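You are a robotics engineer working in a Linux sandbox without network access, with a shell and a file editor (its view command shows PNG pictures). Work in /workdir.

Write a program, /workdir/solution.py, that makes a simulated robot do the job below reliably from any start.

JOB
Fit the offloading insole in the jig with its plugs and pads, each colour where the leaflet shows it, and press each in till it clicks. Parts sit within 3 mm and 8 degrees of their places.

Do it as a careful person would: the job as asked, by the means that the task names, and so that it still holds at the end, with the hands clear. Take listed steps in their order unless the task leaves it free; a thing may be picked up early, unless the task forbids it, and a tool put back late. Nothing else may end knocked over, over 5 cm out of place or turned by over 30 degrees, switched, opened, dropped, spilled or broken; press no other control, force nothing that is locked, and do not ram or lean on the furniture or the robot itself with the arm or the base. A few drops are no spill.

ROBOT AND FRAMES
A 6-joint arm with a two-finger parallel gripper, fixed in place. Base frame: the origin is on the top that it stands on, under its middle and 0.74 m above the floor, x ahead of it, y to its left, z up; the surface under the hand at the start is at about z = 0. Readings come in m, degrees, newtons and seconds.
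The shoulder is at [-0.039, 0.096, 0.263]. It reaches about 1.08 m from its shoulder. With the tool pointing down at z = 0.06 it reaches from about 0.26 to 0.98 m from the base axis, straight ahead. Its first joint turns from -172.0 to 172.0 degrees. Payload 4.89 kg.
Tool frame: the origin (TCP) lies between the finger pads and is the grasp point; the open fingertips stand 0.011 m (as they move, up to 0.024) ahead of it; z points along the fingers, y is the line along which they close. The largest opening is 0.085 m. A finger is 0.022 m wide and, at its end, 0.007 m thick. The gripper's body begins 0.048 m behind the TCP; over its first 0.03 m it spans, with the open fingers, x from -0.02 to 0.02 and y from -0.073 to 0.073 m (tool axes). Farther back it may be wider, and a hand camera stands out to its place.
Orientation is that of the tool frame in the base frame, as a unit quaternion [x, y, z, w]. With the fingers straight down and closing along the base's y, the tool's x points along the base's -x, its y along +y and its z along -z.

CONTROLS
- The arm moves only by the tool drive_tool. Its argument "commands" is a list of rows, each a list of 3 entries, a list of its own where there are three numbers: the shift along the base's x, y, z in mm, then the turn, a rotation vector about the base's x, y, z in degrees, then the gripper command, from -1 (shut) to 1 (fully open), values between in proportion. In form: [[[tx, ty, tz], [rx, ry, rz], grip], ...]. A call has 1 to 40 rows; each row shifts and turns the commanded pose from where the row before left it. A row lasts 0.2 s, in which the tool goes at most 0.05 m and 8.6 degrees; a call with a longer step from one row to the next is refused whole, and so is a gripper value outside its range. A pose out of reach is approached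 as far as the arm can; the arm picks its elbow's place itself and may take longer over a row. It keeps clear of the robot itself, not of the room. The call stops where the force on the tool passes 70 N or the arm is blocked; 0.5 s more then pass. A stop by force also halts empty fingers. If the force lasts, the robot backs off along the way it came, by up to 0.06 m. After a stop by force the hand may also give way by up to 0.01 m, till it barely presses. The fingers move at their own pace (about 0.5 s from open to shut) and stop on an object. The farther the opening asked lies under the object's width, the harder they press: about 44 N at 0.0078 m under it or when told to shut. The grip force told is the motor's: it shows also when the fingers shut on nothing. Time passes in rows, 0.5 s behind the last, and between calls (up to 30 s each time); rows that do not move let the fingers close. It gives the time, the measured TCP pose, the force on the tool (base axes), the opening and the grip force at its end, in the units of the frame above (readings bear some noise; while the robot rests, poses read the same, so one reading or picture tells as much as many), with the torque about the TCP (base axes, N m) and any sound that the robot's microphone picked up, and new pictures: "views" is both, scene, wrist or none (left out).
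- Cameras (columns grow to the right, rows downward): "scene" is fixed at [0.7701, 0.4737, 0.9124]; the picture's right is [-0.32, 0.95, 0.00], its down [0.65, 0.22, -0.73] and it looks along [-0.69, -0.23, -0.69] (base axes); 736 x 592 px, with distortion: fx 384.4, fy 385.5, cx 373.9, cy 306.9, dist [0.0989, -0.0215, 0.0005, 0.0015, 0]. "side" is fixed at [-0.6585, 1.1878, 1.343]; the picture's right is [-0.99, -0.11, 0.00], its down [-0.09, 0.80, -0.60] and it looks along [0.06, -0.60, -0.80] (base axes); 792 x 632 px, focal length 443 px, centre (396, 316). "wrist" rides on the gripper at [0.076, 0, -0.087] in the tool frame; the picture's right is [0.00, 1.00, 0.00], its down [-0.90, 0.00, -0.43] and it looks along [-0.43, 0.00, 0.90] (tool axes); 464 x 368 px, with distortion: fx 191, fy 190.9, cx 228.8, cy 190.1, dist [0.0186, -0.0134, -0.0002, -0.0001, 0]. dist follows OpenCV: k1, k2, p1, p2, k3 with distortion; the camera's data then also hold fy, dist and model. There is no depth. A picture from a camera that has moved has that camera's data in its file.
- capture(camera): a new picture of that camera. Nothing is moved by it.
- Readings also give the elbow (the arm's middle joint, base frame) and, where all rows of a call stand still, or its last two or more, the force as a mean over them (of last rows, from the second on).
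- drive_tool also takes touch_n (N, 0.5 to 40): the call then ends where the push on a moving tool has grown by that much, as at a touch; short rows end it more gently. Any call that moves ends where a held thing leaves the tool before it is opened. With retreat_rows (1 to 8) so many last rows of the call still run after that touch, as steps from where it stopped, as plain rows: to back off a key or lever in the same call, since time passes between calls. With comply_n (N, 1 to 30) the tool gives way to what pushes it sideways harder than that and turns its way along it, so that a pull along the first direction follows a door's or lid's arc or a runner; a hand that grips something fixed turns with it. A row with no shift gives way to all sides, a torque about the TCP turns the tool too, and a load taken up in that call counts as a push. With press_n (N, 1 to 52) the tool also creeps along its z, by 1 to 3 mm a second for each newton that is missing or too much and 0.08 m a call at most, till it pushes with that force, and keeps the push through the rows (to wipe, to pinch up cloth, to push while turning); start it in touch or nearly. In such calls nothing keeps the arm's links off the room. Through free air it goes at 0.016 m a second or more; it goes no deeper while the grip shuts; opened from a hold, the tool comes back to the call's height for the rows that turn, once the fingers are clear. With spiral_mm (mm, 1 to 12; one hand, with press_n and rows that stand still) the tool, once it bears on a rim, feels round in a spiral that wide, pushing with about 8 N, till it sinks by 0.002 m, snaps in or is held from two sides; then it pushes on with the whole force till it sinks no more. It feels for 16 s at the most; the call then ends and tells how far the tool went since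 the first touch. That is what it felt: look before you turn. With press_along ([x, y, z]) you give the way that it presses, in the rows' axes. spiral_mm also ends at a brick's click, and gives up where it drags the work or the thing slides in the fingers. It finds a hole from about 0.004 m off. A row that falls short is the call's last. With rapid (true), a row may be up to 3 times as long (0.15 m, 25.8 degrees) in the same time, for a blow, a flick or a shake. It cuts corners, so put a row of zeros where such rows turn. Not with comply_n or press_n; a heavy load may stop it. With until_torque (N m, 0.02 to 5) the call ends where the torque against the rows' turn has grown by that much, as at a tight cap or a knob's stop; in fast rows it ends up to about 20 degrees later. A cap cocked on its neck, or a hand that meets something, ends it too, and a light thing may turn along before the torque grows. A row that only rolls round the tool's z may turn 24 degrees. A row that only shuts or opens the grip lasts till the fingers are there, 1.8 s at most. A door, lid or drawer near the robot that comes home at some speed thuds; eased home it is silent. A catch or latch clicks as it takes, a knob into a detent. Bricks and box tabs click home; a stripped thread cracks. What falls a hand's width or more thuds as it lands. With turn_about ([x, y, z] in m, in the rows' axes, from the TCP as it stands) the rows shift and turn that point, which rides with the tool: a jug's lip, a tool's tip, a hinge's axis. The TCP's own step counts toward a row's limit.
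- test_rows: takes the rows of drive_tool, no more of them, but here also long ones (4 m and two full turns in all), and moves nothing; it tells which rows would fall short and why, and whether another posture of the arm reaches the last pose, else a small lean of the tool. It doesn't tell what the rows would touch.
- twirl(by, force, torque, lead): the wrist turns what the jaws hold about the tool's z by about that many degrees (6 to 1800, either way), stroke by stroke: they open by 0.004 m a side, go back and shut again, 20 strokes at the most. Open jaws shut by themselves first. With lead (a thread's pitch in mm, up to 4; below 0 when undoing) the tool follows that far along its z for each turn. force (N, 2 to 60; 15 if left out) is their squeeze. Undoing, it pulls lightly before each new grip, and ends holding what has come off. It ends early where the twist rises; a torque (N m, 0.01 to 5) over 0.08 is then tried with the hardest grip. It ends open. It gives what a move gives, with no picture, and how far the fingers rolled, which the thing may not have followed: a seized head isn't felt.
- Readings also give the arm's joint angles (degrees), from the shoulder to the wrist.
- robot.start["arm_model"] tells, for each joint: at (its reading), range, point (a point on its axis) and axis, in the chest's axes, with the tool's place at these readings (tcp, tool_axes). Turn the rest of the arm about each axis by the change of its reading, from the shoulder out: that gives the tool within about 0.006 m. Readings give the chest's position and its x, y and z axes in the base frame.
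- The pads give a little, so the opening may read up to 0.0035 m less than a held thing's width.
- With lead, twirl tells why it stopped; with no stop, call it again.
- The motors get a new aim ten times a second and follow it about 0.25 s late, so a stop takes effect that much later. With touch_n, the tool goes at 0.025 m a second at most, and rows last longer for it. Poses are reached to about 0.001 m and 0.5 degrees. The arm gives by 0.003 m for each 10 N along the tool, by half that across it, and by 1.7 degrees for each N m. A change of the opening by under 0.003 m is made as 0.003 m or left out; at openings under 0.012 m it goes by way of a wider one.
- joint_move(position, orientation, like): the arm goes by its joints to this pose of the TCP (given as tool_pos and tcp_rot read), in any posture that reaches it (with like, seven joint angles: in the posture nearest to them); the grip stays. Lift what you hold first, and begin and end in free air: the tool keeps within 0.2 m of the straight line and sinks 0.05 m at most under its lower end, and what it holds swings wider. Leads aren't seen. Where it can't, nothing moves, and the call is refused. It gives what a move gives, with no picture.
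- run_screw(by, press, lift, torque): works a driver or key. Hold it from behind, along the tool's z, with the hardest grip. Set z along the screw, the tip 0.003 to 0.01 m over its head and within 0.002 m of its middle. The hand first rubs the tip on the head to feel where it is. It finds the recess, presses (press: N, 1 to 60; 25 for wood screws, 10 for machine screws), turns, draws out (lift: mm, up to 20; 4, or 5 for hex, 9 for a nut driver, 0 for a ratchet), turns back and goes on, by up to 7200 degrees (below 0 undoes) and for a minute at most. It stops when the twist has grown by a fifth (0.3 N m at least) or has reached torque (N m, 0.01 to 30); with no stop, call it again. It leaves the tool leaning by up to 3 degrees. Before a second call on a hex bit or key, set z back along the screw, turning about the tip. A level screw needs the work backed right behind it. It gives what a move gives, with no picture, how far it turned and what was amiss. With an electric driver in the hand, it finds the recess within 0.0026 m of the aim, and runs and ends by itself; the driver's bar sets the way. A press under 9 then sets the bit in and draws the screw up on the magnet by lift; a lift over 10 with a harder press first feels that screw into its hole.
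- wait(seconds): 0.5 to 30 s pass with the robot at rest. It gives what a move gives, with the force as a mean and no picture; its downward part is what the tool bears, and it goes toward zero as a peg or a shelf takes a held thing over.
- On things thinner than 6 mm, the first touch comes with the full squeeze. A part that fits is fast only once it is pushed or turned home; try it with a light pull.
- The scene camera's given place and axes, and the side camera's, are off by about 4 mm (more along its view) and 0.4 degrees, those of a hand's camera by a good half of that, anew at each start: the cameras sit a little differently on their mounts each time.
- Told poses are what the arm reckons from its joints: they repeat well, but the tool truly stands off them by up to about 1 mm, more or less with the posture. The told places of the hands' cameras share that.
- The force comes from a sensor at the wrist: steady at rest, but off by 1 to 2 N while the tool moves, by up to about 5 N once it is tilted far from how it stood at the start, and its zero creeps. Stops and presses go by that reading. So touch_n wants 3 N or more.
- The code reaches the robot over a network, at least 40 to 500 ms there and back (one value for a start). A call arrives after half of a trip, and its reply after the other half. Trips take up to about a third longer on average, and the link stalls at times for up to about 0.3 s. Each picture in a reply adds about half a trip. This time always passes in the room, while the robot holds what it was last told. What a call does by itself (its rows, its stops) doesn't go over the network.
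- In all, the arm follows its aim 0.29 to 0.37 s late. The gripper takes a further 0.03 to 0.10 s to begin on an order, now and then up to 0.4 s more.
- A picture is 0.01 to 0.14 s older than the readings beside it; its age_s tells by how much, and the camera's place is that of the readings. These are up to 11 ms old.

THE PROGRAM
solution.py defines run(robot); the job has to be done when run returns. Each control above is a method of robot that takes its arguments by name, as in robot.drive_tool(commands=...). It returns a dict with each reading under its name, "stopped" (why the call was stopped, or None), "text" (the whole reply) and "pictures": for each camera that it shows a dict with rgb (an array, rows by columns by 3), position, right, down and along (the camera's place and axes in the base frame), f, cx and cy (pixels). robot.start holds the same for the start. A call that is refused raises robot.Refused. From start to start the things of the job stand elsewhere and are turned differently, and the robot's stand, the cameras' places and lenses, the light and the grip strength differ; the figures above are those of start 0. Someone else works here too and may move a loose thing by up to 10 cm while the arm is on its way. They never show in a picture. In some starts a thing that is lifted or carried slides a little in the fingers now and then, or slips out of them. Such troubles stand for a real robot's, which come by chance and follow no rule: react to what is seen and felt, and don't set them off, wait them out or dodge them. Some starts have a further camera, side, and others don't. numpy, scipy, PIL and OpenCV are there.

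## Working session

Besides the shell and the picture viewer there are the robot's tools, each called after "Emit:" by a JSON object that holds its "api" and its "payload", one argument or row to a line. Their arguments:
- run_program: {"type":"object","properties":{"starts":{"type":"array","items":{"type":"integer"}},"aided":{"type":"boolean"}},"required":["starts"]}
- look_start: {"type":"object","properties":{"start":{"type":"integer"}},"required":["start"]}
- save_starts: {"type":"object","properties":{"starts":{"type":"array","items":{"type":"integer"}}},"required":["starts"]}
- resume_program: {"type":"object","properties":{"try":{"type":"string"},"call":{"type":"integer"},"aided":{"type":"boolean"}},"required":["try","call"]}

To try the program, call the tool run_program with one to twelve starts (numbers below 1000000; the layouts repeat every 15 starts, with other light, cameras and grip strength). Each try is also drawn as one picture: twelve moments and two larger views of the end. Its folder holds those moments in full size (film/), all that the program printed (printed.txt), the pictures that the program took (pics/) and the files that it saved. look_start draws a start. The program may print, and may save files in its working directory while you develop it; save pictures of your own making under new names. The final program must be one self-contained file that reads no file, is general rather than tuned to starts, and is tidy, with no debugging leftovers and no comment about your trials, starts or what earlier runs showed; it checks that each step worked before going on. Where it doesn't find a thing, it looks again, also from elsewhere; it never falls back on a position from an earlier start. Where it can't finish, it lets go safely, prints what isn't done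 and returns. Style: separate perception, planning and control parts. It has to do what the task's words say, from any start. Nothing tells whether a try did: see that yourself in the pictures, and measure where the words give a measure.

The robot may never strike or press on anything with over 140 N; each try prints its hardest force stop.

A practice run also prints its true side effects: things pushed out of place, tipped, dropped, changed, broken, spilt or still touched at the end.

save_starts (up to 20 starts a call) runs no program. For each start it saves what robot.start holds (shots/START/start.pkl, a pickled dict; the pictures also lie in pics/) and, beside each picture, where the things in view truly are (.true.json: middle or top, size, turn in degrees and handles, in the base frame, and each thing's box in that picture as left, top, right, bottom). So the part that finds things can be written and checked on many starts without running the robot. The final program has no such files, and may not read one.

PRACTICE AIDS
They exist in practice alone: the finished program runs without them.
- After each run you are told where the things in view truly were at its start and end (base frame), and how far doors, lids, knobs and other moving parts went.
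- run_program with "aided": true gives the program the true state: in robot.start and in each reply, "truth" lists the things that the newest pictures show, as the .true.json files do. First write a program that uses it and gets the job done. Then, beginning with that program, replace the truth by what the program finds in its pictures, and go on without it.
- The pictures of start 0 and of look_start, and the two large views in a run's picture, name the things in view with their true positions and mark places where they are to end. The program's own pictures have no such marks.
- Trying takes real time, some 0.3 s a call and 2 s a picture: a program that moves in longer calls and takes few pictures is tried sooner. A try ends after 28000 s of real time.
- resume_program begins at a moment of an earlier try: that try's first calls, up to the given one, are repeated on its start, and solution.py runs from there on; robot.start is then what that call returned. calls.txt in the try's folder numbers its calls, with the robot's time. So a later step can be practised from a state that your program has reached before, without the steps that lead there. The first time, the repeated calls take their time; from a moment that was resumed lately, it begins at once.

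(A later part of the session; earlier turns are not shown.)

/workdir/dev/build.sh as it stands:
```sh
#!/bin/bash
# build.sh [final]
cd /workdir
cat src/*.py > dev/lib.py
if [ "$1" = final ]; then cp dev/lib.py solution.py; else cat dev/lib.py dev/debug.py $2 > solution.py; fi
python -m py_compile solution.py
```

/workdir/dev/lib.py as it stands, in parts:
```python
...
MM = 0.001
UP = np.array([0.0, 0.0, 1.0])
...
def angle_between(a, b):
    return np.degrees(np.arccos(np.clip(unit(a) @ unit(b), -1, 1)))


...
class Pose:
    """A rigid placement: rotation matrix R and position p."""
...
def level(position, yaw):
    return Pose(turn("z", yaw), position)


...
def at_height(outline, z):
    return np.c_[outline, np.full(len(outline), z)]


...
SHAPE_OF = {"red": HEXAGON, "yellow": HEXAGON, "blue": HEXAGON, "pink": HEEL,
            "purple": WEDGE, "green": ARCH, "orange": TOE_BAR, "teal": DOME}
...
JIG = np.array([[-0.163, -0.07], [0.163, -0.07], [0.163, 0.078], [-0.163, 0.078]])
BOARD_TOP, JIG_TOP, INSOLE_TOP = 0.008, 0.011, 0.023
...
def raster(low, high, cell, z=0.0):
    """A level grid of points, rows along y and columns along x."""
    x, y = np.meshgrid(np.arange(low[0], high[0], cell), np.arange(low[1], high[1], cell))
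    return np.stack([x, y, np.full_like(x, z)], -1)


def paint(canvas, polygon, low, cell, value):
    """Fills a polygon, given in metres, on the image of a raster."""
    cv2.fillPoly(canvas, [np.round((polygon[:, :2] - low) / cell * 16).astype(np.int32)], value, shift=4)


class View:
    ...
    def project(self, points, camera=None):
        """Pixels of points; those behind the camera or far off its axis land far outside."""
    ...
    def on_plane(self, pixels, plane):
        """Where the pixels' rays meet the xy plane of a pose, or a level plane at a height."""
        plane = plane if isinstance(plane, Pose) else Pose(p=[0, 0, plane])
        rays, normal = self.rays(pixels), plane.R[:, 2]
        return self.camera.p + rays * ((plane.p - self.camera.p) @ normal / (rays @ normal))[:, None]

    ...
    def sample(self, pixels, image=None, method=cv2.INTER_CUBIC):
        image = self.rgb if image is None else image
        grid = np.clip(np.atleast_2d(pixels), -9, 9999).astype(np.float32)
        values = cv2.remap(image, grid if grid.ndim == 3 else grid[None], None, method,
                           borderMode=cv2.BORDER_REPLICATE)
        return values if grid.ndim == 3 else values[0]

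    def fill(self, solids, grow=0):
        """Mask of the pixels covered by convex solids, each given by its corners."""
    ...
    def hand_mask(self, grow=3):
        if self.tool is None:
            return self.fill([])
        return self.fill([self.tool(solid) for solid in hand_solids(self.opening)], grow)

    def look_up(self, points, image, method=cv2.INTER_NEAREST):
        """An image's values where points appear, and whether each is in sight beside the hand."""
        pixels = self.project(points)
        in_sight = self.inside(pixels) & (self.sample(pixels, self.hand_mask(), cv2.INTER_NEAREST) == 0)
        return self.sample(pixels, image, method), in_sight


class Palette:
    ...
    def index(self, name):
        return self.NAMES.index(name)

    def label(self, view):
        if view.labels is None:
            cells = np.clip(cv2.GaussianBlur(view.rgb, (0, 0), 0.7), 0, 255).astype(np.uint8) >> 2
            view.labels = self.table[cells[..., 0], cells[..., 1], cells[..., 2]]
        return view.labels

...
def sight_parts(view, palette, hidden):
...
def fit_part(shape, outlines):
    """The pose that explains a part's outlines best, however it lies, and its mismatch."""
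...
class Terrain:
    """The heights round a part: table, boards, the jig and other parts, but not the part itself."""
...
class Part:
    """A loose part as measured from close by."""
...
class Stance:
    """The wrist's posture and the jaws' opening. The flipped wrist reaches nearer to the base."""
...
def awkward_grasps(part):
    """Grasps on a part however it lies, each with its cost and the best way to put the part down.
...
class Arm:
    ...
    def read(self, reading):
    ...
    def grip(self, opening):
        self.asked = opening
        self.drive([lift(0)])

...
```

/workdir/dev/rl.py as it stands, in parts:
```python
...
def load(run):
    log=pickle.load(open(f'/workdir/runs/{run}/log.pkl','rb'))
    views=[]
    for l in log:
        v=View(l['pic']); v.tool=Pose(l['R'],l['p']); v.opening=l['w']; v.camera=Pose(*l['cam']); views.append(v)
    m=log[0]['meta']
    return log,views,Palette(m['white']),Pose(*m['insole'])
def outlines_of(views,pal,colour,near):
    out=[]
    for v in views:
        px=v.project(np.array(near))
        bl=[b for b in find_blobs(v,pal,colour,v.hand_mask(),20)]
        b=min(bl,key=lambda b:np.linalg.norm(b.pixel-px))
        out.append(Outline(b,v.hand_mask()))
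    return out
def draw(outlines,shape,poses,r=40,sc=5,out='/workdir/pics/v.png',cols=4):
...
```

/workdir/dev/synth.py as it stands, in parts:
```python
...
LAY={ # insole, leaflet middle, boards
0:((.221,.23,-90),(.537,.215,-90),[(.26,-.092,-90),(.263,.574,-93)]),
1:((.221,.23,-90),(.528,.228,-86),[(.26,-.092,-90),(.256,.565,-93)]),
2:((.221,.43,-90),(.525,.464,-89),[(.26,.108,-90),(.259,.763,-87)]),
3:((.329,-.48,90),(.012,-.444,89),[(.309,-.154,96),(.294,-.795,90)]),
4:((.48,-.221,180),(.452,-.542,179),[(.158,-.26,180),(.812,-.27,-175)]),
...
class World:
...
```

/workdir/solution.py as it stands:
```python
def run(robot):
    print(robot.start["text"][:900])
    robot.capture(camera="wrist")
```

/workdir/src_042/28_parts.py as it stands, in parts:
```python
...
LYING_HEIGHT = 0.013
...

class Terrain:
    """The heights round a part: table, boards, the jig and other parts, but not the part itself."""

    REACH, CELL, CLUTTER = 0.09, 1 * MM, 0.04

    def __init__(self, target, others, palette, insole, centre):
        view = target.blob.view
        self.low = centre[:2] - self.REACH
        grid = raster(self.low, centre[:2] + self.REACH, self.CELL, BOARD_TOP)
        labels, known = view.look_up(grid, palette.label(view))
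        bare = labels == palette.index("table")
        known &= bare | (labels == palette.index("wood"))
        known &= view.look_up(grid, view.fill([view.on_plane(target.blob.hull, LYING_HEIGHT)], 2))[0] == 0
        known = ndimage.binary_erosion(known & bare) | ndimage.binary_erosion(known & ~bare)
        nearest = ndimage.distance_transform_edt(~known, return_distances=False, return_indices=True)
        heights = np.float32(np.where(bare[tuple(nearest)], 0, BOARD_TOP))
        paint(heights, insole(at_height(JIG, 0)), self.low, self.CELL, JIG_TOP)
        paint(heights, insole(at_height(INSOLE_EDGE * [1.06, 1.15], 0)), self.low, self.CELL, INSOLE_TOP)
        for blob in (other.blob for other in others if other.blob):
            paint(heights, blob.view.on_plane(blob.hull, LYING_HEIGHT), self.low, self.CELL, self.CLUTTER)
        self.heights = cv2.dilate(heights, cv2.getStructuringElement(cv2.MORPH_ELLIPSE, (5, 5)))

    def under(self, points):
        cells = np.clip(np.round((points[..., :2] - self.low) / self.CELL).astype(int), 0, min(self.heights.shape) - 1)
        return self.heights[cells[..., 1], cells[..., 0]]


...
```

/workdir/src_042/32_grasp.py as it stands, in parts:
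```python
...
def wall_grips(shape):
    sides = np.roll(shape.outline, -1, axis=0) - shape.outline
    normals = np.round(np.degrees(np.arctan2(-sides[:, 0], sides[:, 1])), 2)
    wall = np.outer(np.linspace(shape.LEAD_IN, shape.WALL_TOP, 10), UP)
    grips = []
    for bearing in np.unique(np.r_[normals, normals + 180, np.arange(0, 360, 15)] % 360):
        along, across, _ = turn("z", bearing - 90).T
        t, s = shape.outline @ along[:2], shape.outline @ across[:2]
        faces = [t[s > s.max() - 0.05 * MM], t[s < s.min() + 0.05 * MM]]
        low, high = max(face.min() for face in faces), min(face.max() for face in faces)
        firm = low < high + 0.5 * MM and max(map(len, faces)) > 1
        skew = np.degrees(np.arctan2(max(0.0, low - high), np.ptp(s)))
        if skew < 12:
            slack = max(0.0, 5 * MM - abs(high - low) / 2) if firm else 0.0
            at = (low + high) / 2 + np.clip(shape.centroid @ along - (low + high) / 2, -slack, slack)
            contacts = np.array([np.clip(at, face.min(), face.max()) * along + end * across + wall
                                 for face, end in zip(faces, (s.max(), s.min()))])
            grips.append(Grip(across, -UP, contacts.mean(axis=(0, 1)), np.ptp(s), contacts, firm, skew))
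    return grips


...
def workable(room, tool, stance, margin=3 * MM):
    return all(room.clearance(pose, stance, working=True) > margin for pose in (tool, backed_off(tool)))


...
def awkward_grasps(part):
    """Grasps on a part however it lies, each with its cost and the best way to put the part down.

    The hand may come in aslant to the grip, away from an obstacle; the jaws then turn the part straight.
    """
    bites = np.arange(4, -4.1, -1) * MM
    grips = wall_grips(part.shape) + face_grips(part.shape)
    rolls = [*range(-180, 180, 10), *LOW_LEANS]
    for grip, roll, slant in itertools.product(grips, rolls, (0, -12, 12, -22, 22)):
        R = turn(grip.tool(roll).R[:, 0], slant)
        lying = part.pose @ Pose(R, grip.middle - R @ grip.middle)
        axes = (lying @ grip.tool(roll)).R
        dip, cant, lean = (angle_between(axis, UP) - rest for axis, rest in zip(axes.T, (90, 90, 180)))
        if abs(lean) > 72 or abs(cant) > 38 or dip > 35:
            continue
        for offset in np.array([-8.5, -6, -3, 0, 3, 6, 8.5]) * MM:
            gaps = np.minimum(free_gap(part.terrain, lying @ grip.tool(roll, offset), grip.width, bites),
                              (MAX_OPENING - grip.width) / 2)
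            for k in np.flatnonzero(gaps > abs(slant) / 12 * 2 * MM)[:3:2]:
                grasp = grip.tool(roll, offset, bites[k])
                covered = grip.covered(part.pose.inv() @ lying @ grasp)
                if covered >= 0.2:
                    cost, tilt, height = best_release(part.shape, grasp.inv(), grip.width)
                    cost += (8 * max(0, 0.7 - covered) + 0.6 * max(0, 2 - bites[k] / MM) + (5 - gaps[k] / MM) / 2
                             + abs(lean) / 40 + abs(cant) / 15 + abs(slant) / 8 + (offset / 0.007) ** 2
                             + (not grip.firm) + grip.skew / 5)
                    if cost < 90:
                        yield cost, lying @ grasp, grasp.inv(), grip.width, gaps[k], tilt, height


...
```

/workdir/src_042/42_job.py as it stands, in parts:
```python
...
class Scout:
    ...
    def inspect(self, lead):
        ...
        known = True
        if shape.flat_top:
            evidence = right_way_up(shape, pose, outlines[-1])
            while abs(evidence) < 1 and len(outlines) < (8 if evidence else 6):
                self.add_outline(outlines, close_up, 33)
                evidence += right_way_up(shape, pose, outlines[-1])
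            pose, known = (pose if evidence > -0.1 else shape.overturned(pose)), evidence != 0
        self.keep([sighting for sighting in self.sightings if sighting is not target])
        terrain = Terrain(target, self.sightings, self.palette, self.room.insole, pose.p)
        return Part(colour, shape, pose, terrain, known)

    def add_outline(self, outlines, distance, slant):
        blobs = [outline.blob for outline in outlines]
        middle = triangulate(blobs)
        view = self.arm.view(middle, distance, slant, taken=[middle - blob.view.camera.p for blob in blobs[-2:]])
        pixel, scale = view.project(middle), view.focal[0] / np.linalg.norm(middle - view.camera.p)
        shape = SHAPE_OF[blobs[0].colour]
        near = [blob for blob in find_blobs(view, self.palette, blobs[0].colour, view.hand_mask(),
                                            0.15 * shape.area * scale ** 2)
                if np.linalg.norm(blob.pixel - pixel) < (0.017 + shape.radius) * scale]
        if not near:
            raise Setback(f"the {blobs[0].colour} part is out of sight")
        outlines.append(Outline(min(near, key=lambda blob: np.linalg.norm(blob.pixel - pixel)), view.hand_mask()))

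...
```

View /workdir/pics/v.png

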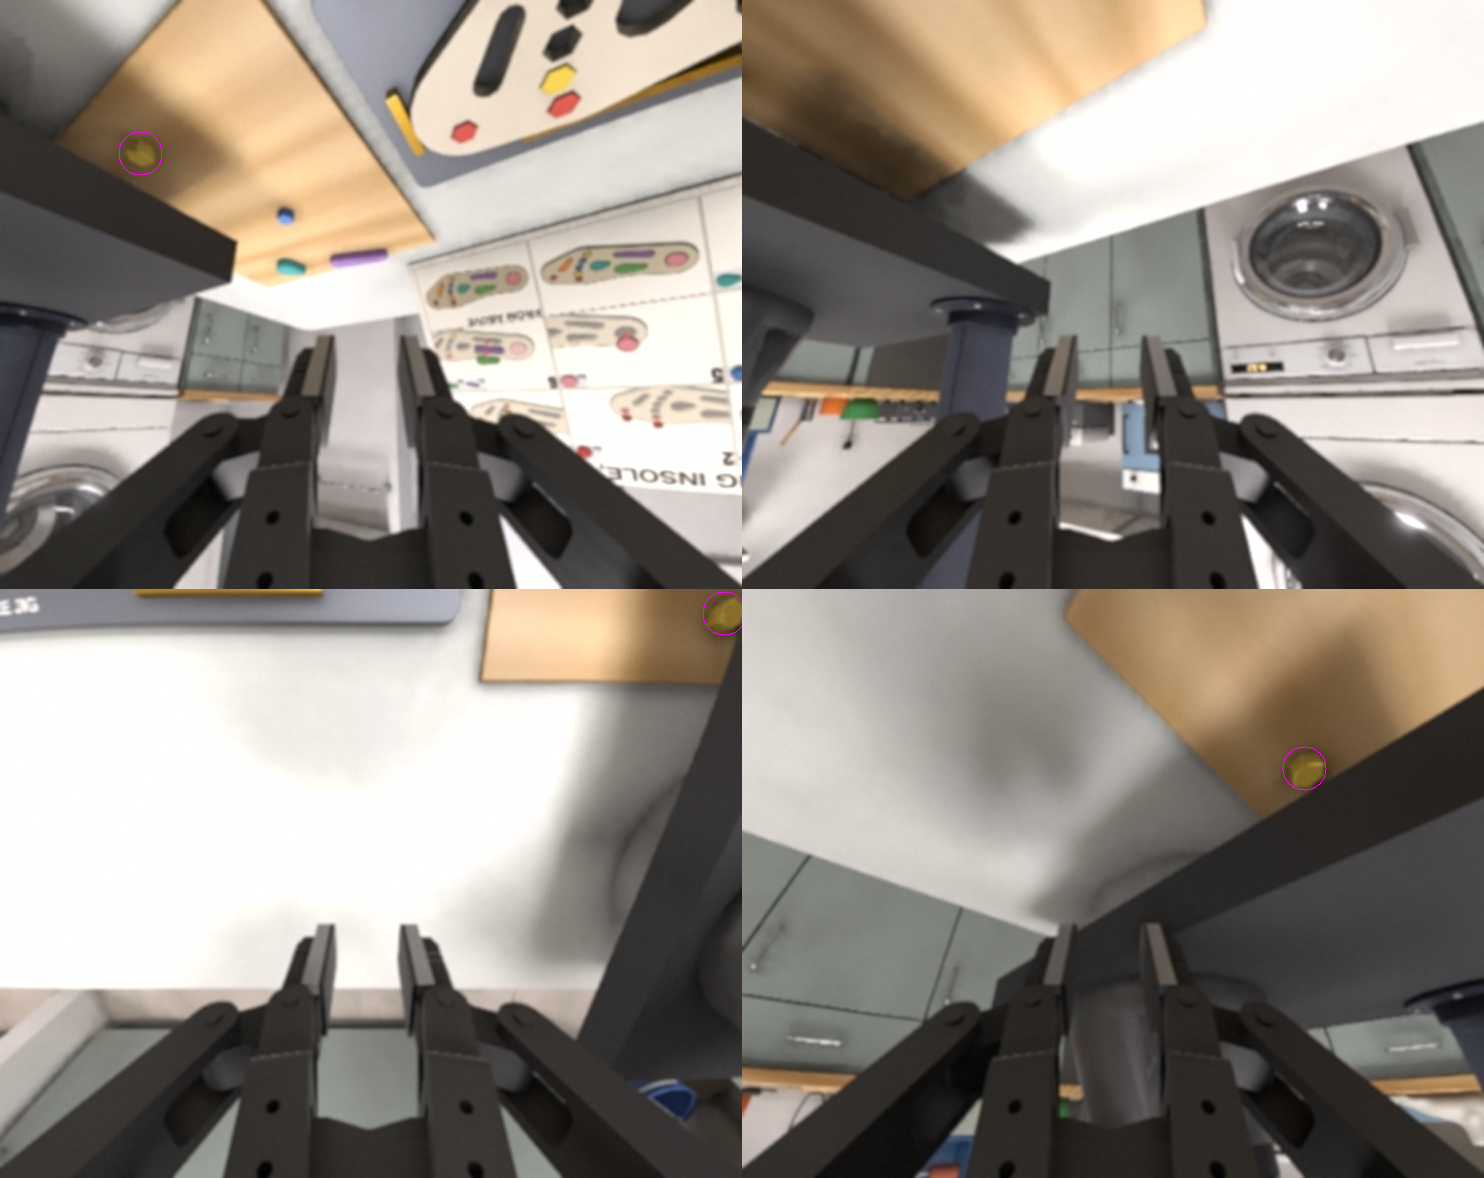

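```bash
cd /workdir && dev/build.sh final; cd dev && cat > t43.py <<'E'
from rl import *
log,views,pal,insole=load('043_start134')
near=[.422,-.1505,.005]
o=outlines_of(views[10:14],pal,'red',near); sh=SHAPE_OF['red']
pose,mis=fit_part(sh,o); print(pose.p,pose.yaw,mis)
v=views[10]; ss=sight_parts(v,pal,v.hand_mask()); target=min((s for s in ss if s.colour=='red'),key=lambda s:np.linalg.norm(s.position-near))
T=Terrain(target,[s for s in ss if s is not target],pal,insole,pose.p); part=Part('red',sh,pose,T,True)
pickle.dump((pose.R,pose.p,T.low,T.heights),open('/tmp/part134.pkl','wb'))
g=sorted(awkward_grasps(part),key=lambda e:e[0])
for cost,pick,hold,width,gap,tilt,h in g[:40:2]:
    print('cost %.1f lean %.0f dir %.0f w %.1f gap %.1f'%(cost,angle_between(pick.R[:,2],-UP),np.degrees(np.arctan2(pick.R[1,2],pick.R[0,2])),width/MM,gap/MM),np.round(hold(sh.centre)/MM,1))
im=cv2.cvtColor(np.uint8(np.clip(T.heights/0.012,0,1)*200),cv2.COLOR_GRAY2BGR)[50:130,50:130]; im=cv2.resize(im,None,fx=8,fy=8,interpolation=cv2.INTER_NEAREST)
f=lambda p:np.int32(((p[:,:2]-T.low)/MM-50+.5)*8)
cv2.polylines(im,[f(pose(at_height(sh.outline,0)))],True,(0,0,255),1)
B=np.array([[-.134,-.135],[.134,-.135],[.134,.135],[-.134,.135]]); cv2.polylines(im,[f(level([.26,-.107,0],-135)(at_height(B,0)))],True,(0,255,0),1)
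a=draw(o,sh,[pose],r=40,sc=4,out=None,cols=2)
cv2.imwrite('/workdir/pics/v.png',np.hstack([im[::-1],a[:640]]))
E
python3 t43.py
```

```text
[ 0.42 -0.15  0.  ] -153.66985896137484 0.9984558285878615
cost 3.8 lean 50 dir 146 w 14.0 gap 5.0 [-6.  -0.  22.8]
cost 6.1 lean 50 dir 116 w 16.2 gap 2.5 [-6.  -0.  22.7]
cost 6.4 lean 30 dir 146 w 14.0 gap 5.0 [-6.   0.  24.8]
cost 6.5 lean 40 dir 116 w 16.2 gap 5.0 [-6.  -0.  23.7]
cost 6.6 lean 20 dir 146 w 14.0 gap 5.0 [-0.  -0.  25.8]
cost 7.0 lean 64 dir 146 w 14.0 gap 5.0 [-6.   0.  23.8]
cost 7.3 lean 60 dir 146 w 14.0 gap 5.0 [-8.5  0.  23.8]
cost 7.3 lean 20 dir 146 w 14.0 gap 5.0 [-6.   0.  25.8]
cost 7.3 lean 20 dir 146 w 14.0 gap 5.0 [-6.  -0.  25.8]
cost 7.4 lean 67 dir 146 w 14.0 gap 5.0 [-6.   0.  23.8]
cost 7.5 lean 30 dir 146 w 14.0 gap 5.0 [ 0.   0.  25.8]
cost 7.5 lean 10 dir 146 w 14.0 gap 5.0 [-0.  -0.  26.8]
cost 7.5 lean 60 dir 116 w 16.2 gap 5.0 [-6.  -0.  23.7]
cost 7.6 lean 20 dir 116 w 16.2 gap 5.0 [ 0.  -0.  25.7]
cost 7.7 lean 40 dir 146 w 14.0 gap 5.0 [-8.5  0.  24.8]
cost 7.7 lean 10 dir 146 w 14.0 gap 5.0 [ 3.   0.  26.8]
cost 7.7 lean 10 dir 146 w 14.0 gap 5.0 [ 3.   0.  26.8]
cost 7.8 lean 30 dir 116 w 16.2 gap 5.0 [ 6.  -0.  24.7]
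cost 8.0 lean 64 dir 116 w 16.2 gap 5.0 [-6.   0.  23.7]
cost 8.1 lean 67 dir 146 w 14.0 gap 5.0 [-8.5  0.  23.8]
```

View /workdir/pics/v.png

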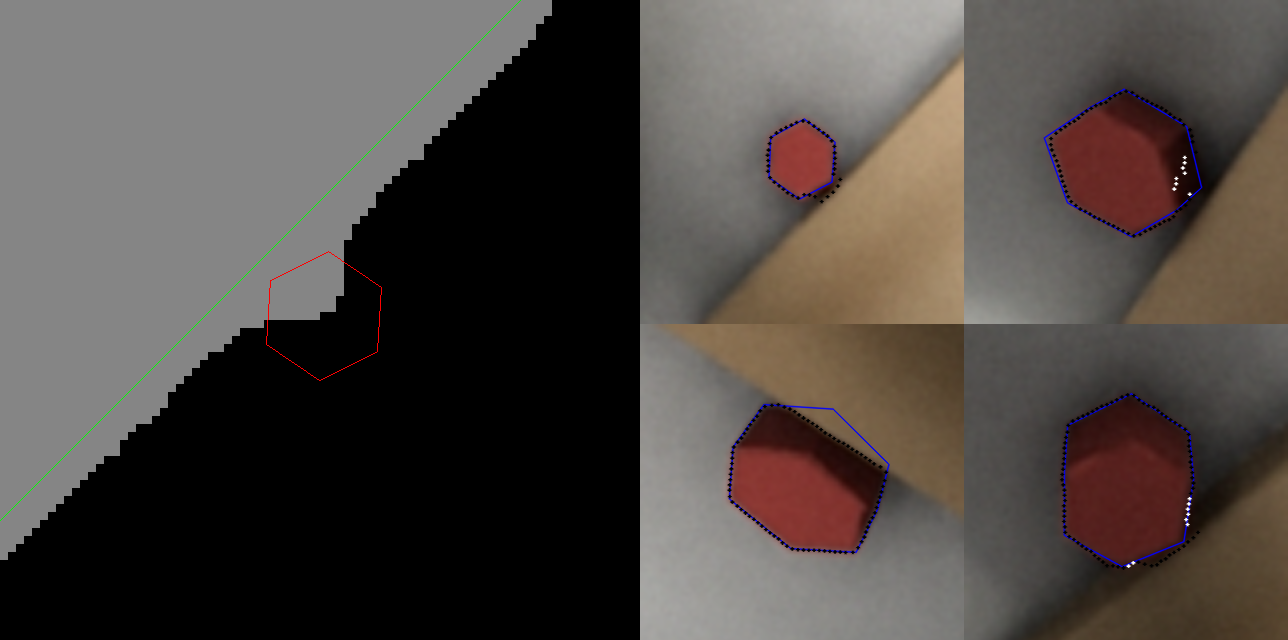

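```bash
cd /workdir && python3 - <<'E'
p='src/32_grasp.py'; s=open(p).read()
s=s.replace("""        for offset in np.array([-8.5, -6, -3, 0, 3, 6, 8.5]) * MM:
""","""        for offset in np.array([-8.5, -6, -3, 0, 3, 6, 8.5] + [-9.9, 9.9] * grip.firm) * MM:
""")
open(p,'w').write(s)
E
sed -i 's/firm = low < high + 0.5 \* MM and max/firm = bool(low < high + 0.5 * MM) and max/' src/32_grasp.py; dev/build.sh final; cd dev; cat > t44.py <<'E'
from synth import *
LAY[14]=((.46,.148,-135),(.683,-.07,-138),[(.26,-.107,-135),(.716,.348,-135)])
w=World(14); R,p,low,H=pickle.load(open('/tmp/part134.pkl','rb')); T=Terrain.__new__(Terrain); T.low,T.heights=low,H
sh=SHAPE_OF['red']
for dz in(0,.5*MM,1*MM):
  part=Part('red',sh,Pose(R,p+dz*np.array([-.7,.7,0])),T,True); n=0; print('closer by',dz)
  for cost,pick,hold,width,gap,tilt,h in sorted(awkward_grasps(part),key=lambda e:e[0]):
    ok=[f for f in(False,True) if workable(w.room,pick,Stance(f,width+2*gap))]
    if ok:
        print('  cost %.1f lean %.0f dir %.0f w %.1f gap %.1f'%(cost,angle_between(pick.R[:,2],-UP),np.degrees(np.arctan2(pick.R[1,2],pick.R[0,2])),width/MM,gap/MM),np.round(hold(sh.centre)/MM,1),ok); n+=1
        if n>7: break
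E
python3 t44.py
```

```text
closer by 0
  cost 2.0 lean 0 dir 0 w 14.0 gap 5.0 [ 9.9 -0.  19.8] [False]
  cost 2.0 lean 0 dir 0 w 14.0 gap 5.0 [ 9.9 -0.  21.8] [False]
  cost 3.3 lean 10 dir -34 w 14.0 gap 5.0 [ 9.9  0.  21.8] [False, True]
  cost 4.6 lean 10 dir -34 w 14.0 gap 2.5 [ 9.9 -0.  19.8] [False, True]
  cost 4.6 lean 20 dir -34 w 14.0 gap 5.0 [-9.9  0.  21.8] [False, True]
  cost 4.6 lean 20 dir -34 w 14.0 gap 5.0 [ 9.9  0.  21.8] [False, True]
  cost 7.5 lean 10 dir 146 w 14.0 gap 5.0 [-0.  -0.  26.8] [False]
  cost 7.7 lean 10 dir 146 w 14.0 gap 5.0 [-3.  -0.  26.8] [False]
closer by 0.0005
  cost 2.0 lean 0 dir 0 w 14.0 gap 5.0 [ 9.9 -0.  21.8] [False]
  cost 3.3 lean 0 dir 0 w 14.0 gap 2.5 [ 9.9 -0.  19.8] [False]
  cost 7.5 lean 10 dir 146 w 14.0 gap 5.0 [-0.  -0.  26.8] [False]
  cost 7.7 lean 10 dir 146 w 14.0 gap 5.0 [-3.  -0.  26.8] [False]
  cost 8.1 lean 12 dir 56 w 14.0 gap 2.5 [-9.9  0.  22.8] [False, True]
  cost 8.1 lean 12 dir 56 w 14.0 gap 2.5 [ 9.9 -0.  22.8] [False, True]
  cost 8.2 lean 10 dir 146 w 14.0 gap 5.0 [-6.  -0.  26.8] [False]
  cost 8.3 lean 20 dir 116 w 16.2 gap 5.0 [-6.  -0.  25.7] [False]
closer by 0.001
  cost 7.5 lean 10 dir 146 w 14.0 gap 5.0 [-0.  -0.  26.8] [False]
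  cost 7.7 lean 10 dir 146 w 14.0 gap 5.0 [-3.  -0.  26.8] [False]
  cost 7.7 lean 10 dir 146 w 14.0 gap 5.0 [ 3.   0.  26.8] [False]
  cost 8.2 lean 10 dir 146 w 14.0 gap 5.0 [-6.  -0.  26.8] [False]
  cost 8.5 lean 10 dir 116 w 16.2 gap 5.0 [-0.  -0.  26.7] [False]
  cost 8.5 lean 10 dir 116 w 16.2 gap 5.0 [ 0.  -0.  26.7] [False]
  cost 8.7 lean 10 dir 116 w 16.2 gap 5.0 [-3.  -0.  26.7] [False]
  cost 8.7 lean 10 dir 116 w 16.2 gap 5.0 [ 3.  -0.  26.7] [False]
```

```bash
cd /workdir/dev && cat > t45.py <<'E'
from rl import *
log,views,pal,insole=load('043_start134')
R,p,low,H=pickle.load(open('/tmp/part134.pkl','rb'))
B=np.array([[-.134,-.135],[.134,-.135],[.134,.135],[-.134,.135]])
ims=[]
for v in views[10:14]:
    grid=raster(p[:2]-.03,p[:2]+.03,.00025,BOARD_TOP)
    rgb=np.uint8(np.clip(v.sample(v.project(grid)),0,255))[...,::-1].copy()
    lab=v.look_up(grid,pal.label(v))[0]
    L=np.zeros_like(rgb); L[lab==pal.index('table')]=200; L[lab==pal.index('wood')]=(60,140,200); L[lab==pal.index('red')]=(0,0,255)
    f=lambda q:np.int32((q[:,:2]-p[:2]+.03)/.00025)
    for im in(rgb,L): cv2.polylines(im,[f(level([.26,-.107,0],-135)(at_height(B,0)))],True,(0,255,0),1)
    ims.append(np.vstack([rgb[::-1],L[::-1]])); print(v.camera.p-p)
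cv2.imwrite('/workdir/pics/v.png',cv2.resize(np.hstack(ims),None,fx=1.4,fy=1.4))
E
python3 t45.py
```

```text
[-0.   -0.01  0.19]
[-0.06 -0.03  0.11]
[-0.06  0.06  0.09]
[ 0.   -0.05  0.09]
```

View /workdir/pics/v.png

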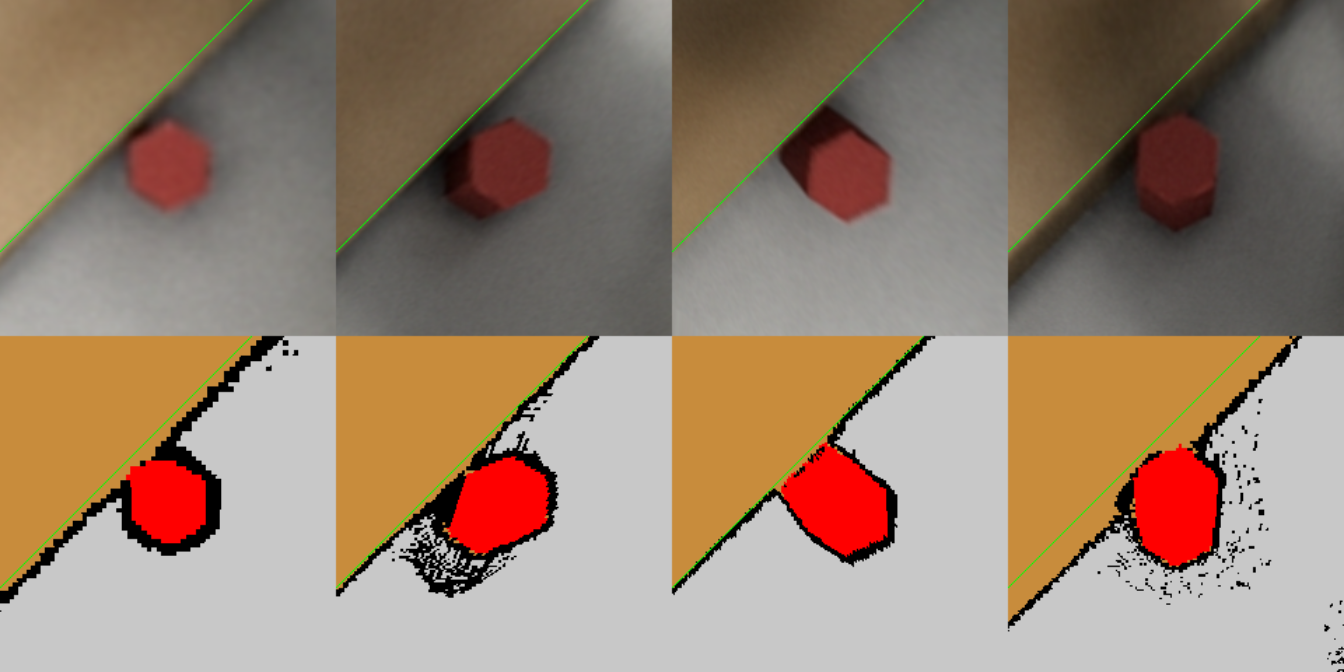

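```bash
cd /workdir && python3 - <<'E'
p='src/28_parts.py'; s=open(p).read()
old=s[s.index('class Terrain:'):s.index('        paint(heights, insole(at_height(JIG')]
new='''class Terrain:
    """The heights round a part: table, boards, the jig and other parts, but not the part itself.

    The first of the part's blobs comes from an overview; the closer views sharpen the boards' edges.
    """

    REACH, CELL, CLUTTER = 0.09, 1 * MM, 0.04

    def __init__(self, blobs, others, palette, insole, centre):
        view = blobs[0].view
        self.low = centre[:2] - self.REACH
        grid = raster(self.low, centre[:2] + self.REACH, self.CELL, BOARD_TOP)
        labels, known = view.look_up(grid, palette.label(view))
        bare = labels == palette.index("table")
        known &= bare | (labels == palette.index("wood"))
        known &= view.look_up(grid, view.fill([view.on_plane(blobs[0].hull, LYING_HEIGHT)], 2))[0] == 0
        known = ndimage.binary_erosion(known & bare) | ndimage.binary_erosion(known & ~bare)
        board = ~bare[tuple(ndimage.distance_transform_edt(~known, return_distances=False, return_indices=True))]
        edge = ndimage.distance_transform_edt(board) < 2.3
        for blob in blobs[1:]:
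            labels, known = blob.view.look_up(grid, palette.label(blob.view))
            board &= ~(edge & known & (labels == palette.index("table")))
        heights = np.float32(board * BOARD_TOP)
'''
s=s.replace(old,new); open(p,'w').write(s)
p='src/42_job.py'; s=open(p).read()
s=s.replace("""        terrain = Terrain(target, self.sightings, self.palette, self.room.insole, pose.p)
        return Part(colour, shape, pose, terrain, known)
""","""        blobs = [outline.blob for outline in outlines]
        return Part(colour, shape, pose, Terrain(blobs, self.sightings, self.palette, self.room.insole, pose.p), known)
""")
open(p,'w').write(s)
p='src/32_grasp.py'; s=open(p).read()
s=s.replace("firm = bool(low < high + 0.5 * MM) and max","firm = low < high + 0.5 * MM and max")
s=s.replace("""        for offset in np.array([-8.5, -6, -3, 0, 3, 6, 8.5] + [-9.9, 9.9] * grip.firm) * MM:
""","""        for offset in offsets if grip.firm else offsets[1:-1]:
""")
s=s.replace("""    bites = np.arange(4, -4.1, -1) * MM
""","""    bites, offsets = np.arange(4, -4.1, -1) * MM, np.array([-9.9, -8.5, -6, -3, 0, 3, 6, 8.5, 9.9]) * MM
""")
open(p,'w').write(s)
E
dev/build.sh final; awk 'length>120' solution.py; cd dev; sed -i 's/T=Terrain(target,/T=Terrain([x.blob for x in o],/' t43.py; python3 t43.py | head -3; python3 t44.py | head -24
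```

```text
[ 0.42 -0.15  0.  ] -153.66985896137484 0.9984558285878615
cost 2.0 lean 0 dir 0 w 14.0 gap 5.0 [-9.9  0.  19.8]
cost 2.0 lean 0 dir 0 w 14.0 gap 5.0 [ 9.9 -0.  19.8]
closer by 0
  cost 2.0 lean 0 dir 0 w 14.0 gap 5.0 [ 9.9 -0.  19.8] [False]
  cost 2.0 lean 0 dir 0 w 14.0 gap 5.0 [ 9.9 -0.  21.8] [False]
  cost 3.3 lean 10 dir -34 w 14.0 gap 5.0 [ 9.9 -0.  19.8] [False, True]
  cost 3.3 lean 10 dir -34 w 14.0 gap 5.0 [ 9.9  0.  21.8] [False, True]
  cost 4.6 lean 20 dir -34 w 14.0 gap 5.0 [-9.9  0.  21.8] [False, True]
  cost 4.6 lean 20 dir -34 w 14.0 gap 5.0 [ 9.9  0.  21.8] [False, True]
  cost 7.5 lean 10 dir 146 w 14.0 gap 5.0 [-0.  -0.  26.8] [False]
  cost 7.7 lean 10 dir 146 w 14.0 gap 5.0 [-3.  -0.  26.8] [False]
closer by 0.0005
  cost 2.0 lean 0 dir 0 w 14.0 gap 5.0 [ 9.9 -0.  19.8] [False]
  cost 2.0 lean 0 dir 0 w 14.0 gap 5.0 [ 9.9 -0.  21.8] [False]
  cost 7.5 lean 10 dir 146 w 14.0 gap 5.0 [-0.  -0.  26.8] [False]
  cost 7.7 lean 10 dir 146 w 14.0 gap 5.0 [-3.  -0.  26.8] [False]
  cost 8.1 lean 12 dir 56 w 14.0 gap 2.5 [-9.9  0.  22.8] [False, True]
  cost 8.1 lean 12 dir 56 w 14.0 gap 2.5 [ 9.9 -0.  22.8] [False, True]
  cost 8.2 lean 12 dir -124 w 14.0 gap 5.0 [ 9.9 -0.  23.8] [False]
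  cost 8.2 lean 10 dir 146 w 14.0 gap 5.0 [-6.  -0.  26.8] [False]
closer by 0.001
  cost 7.5 lean 10 dir 146 w 14.0 gap 5.0 [-0.  -0.  26.8] [False]
  cost 7.7 lean 10 dir 146 w 14.0 gap 5.0 [-3.  -0.  26.8] [False]
  cost 7.7 lean 10 dir 146 w 14.0 gap 5.0 [ 3.   0.  26.8] [False]
  cost 8.2 lean 10 dir 146 w 14.0 gap 5.0 [-6.  -0.  26.8] [False]
  cost 8.3 lean 20 dir 116 w 16.2 gap 5.0 [-6.  -0.  25.7] [False]
```

View /workdir/pics/v.png

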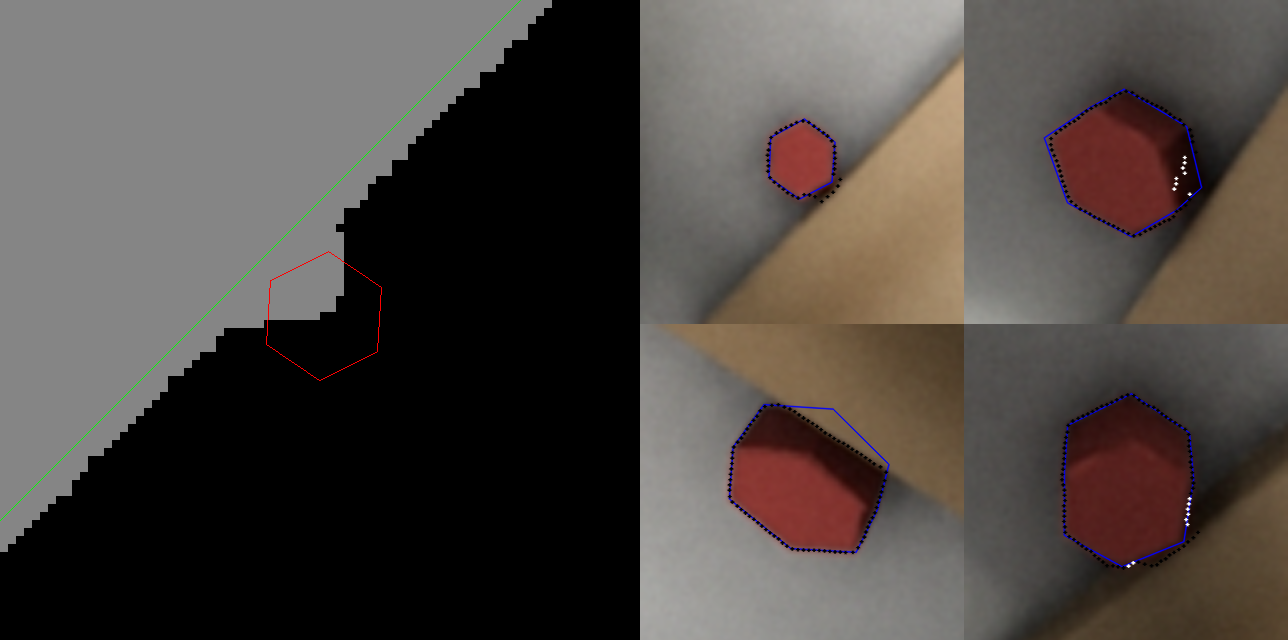

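```bash
cd /workdir && cp src_042/28_parts.py src_042/42_job.py src/ && diff -r src src_042; dev/build.sh dev && python3 -c "import solution"
```

```text
diff -r src/32_grasp.py src_042/32_grasp.py
169c169
<     bites, offsets = np.arange(4, -4.1, -1) * MM, np.array([-9.9, -8.5, -6, -3, 0, 3, 6, 8.5, 9.9]) * MM
---
>     bites = np.arange(4, -4.1, -1) * MM
179c179
<         for offset in offsets if grip.firm else offsets[1:-1]:
---
>         for offset in np.array([-8.5, -6, -3, 0, 3, 6, 8.5]) * MM:
```

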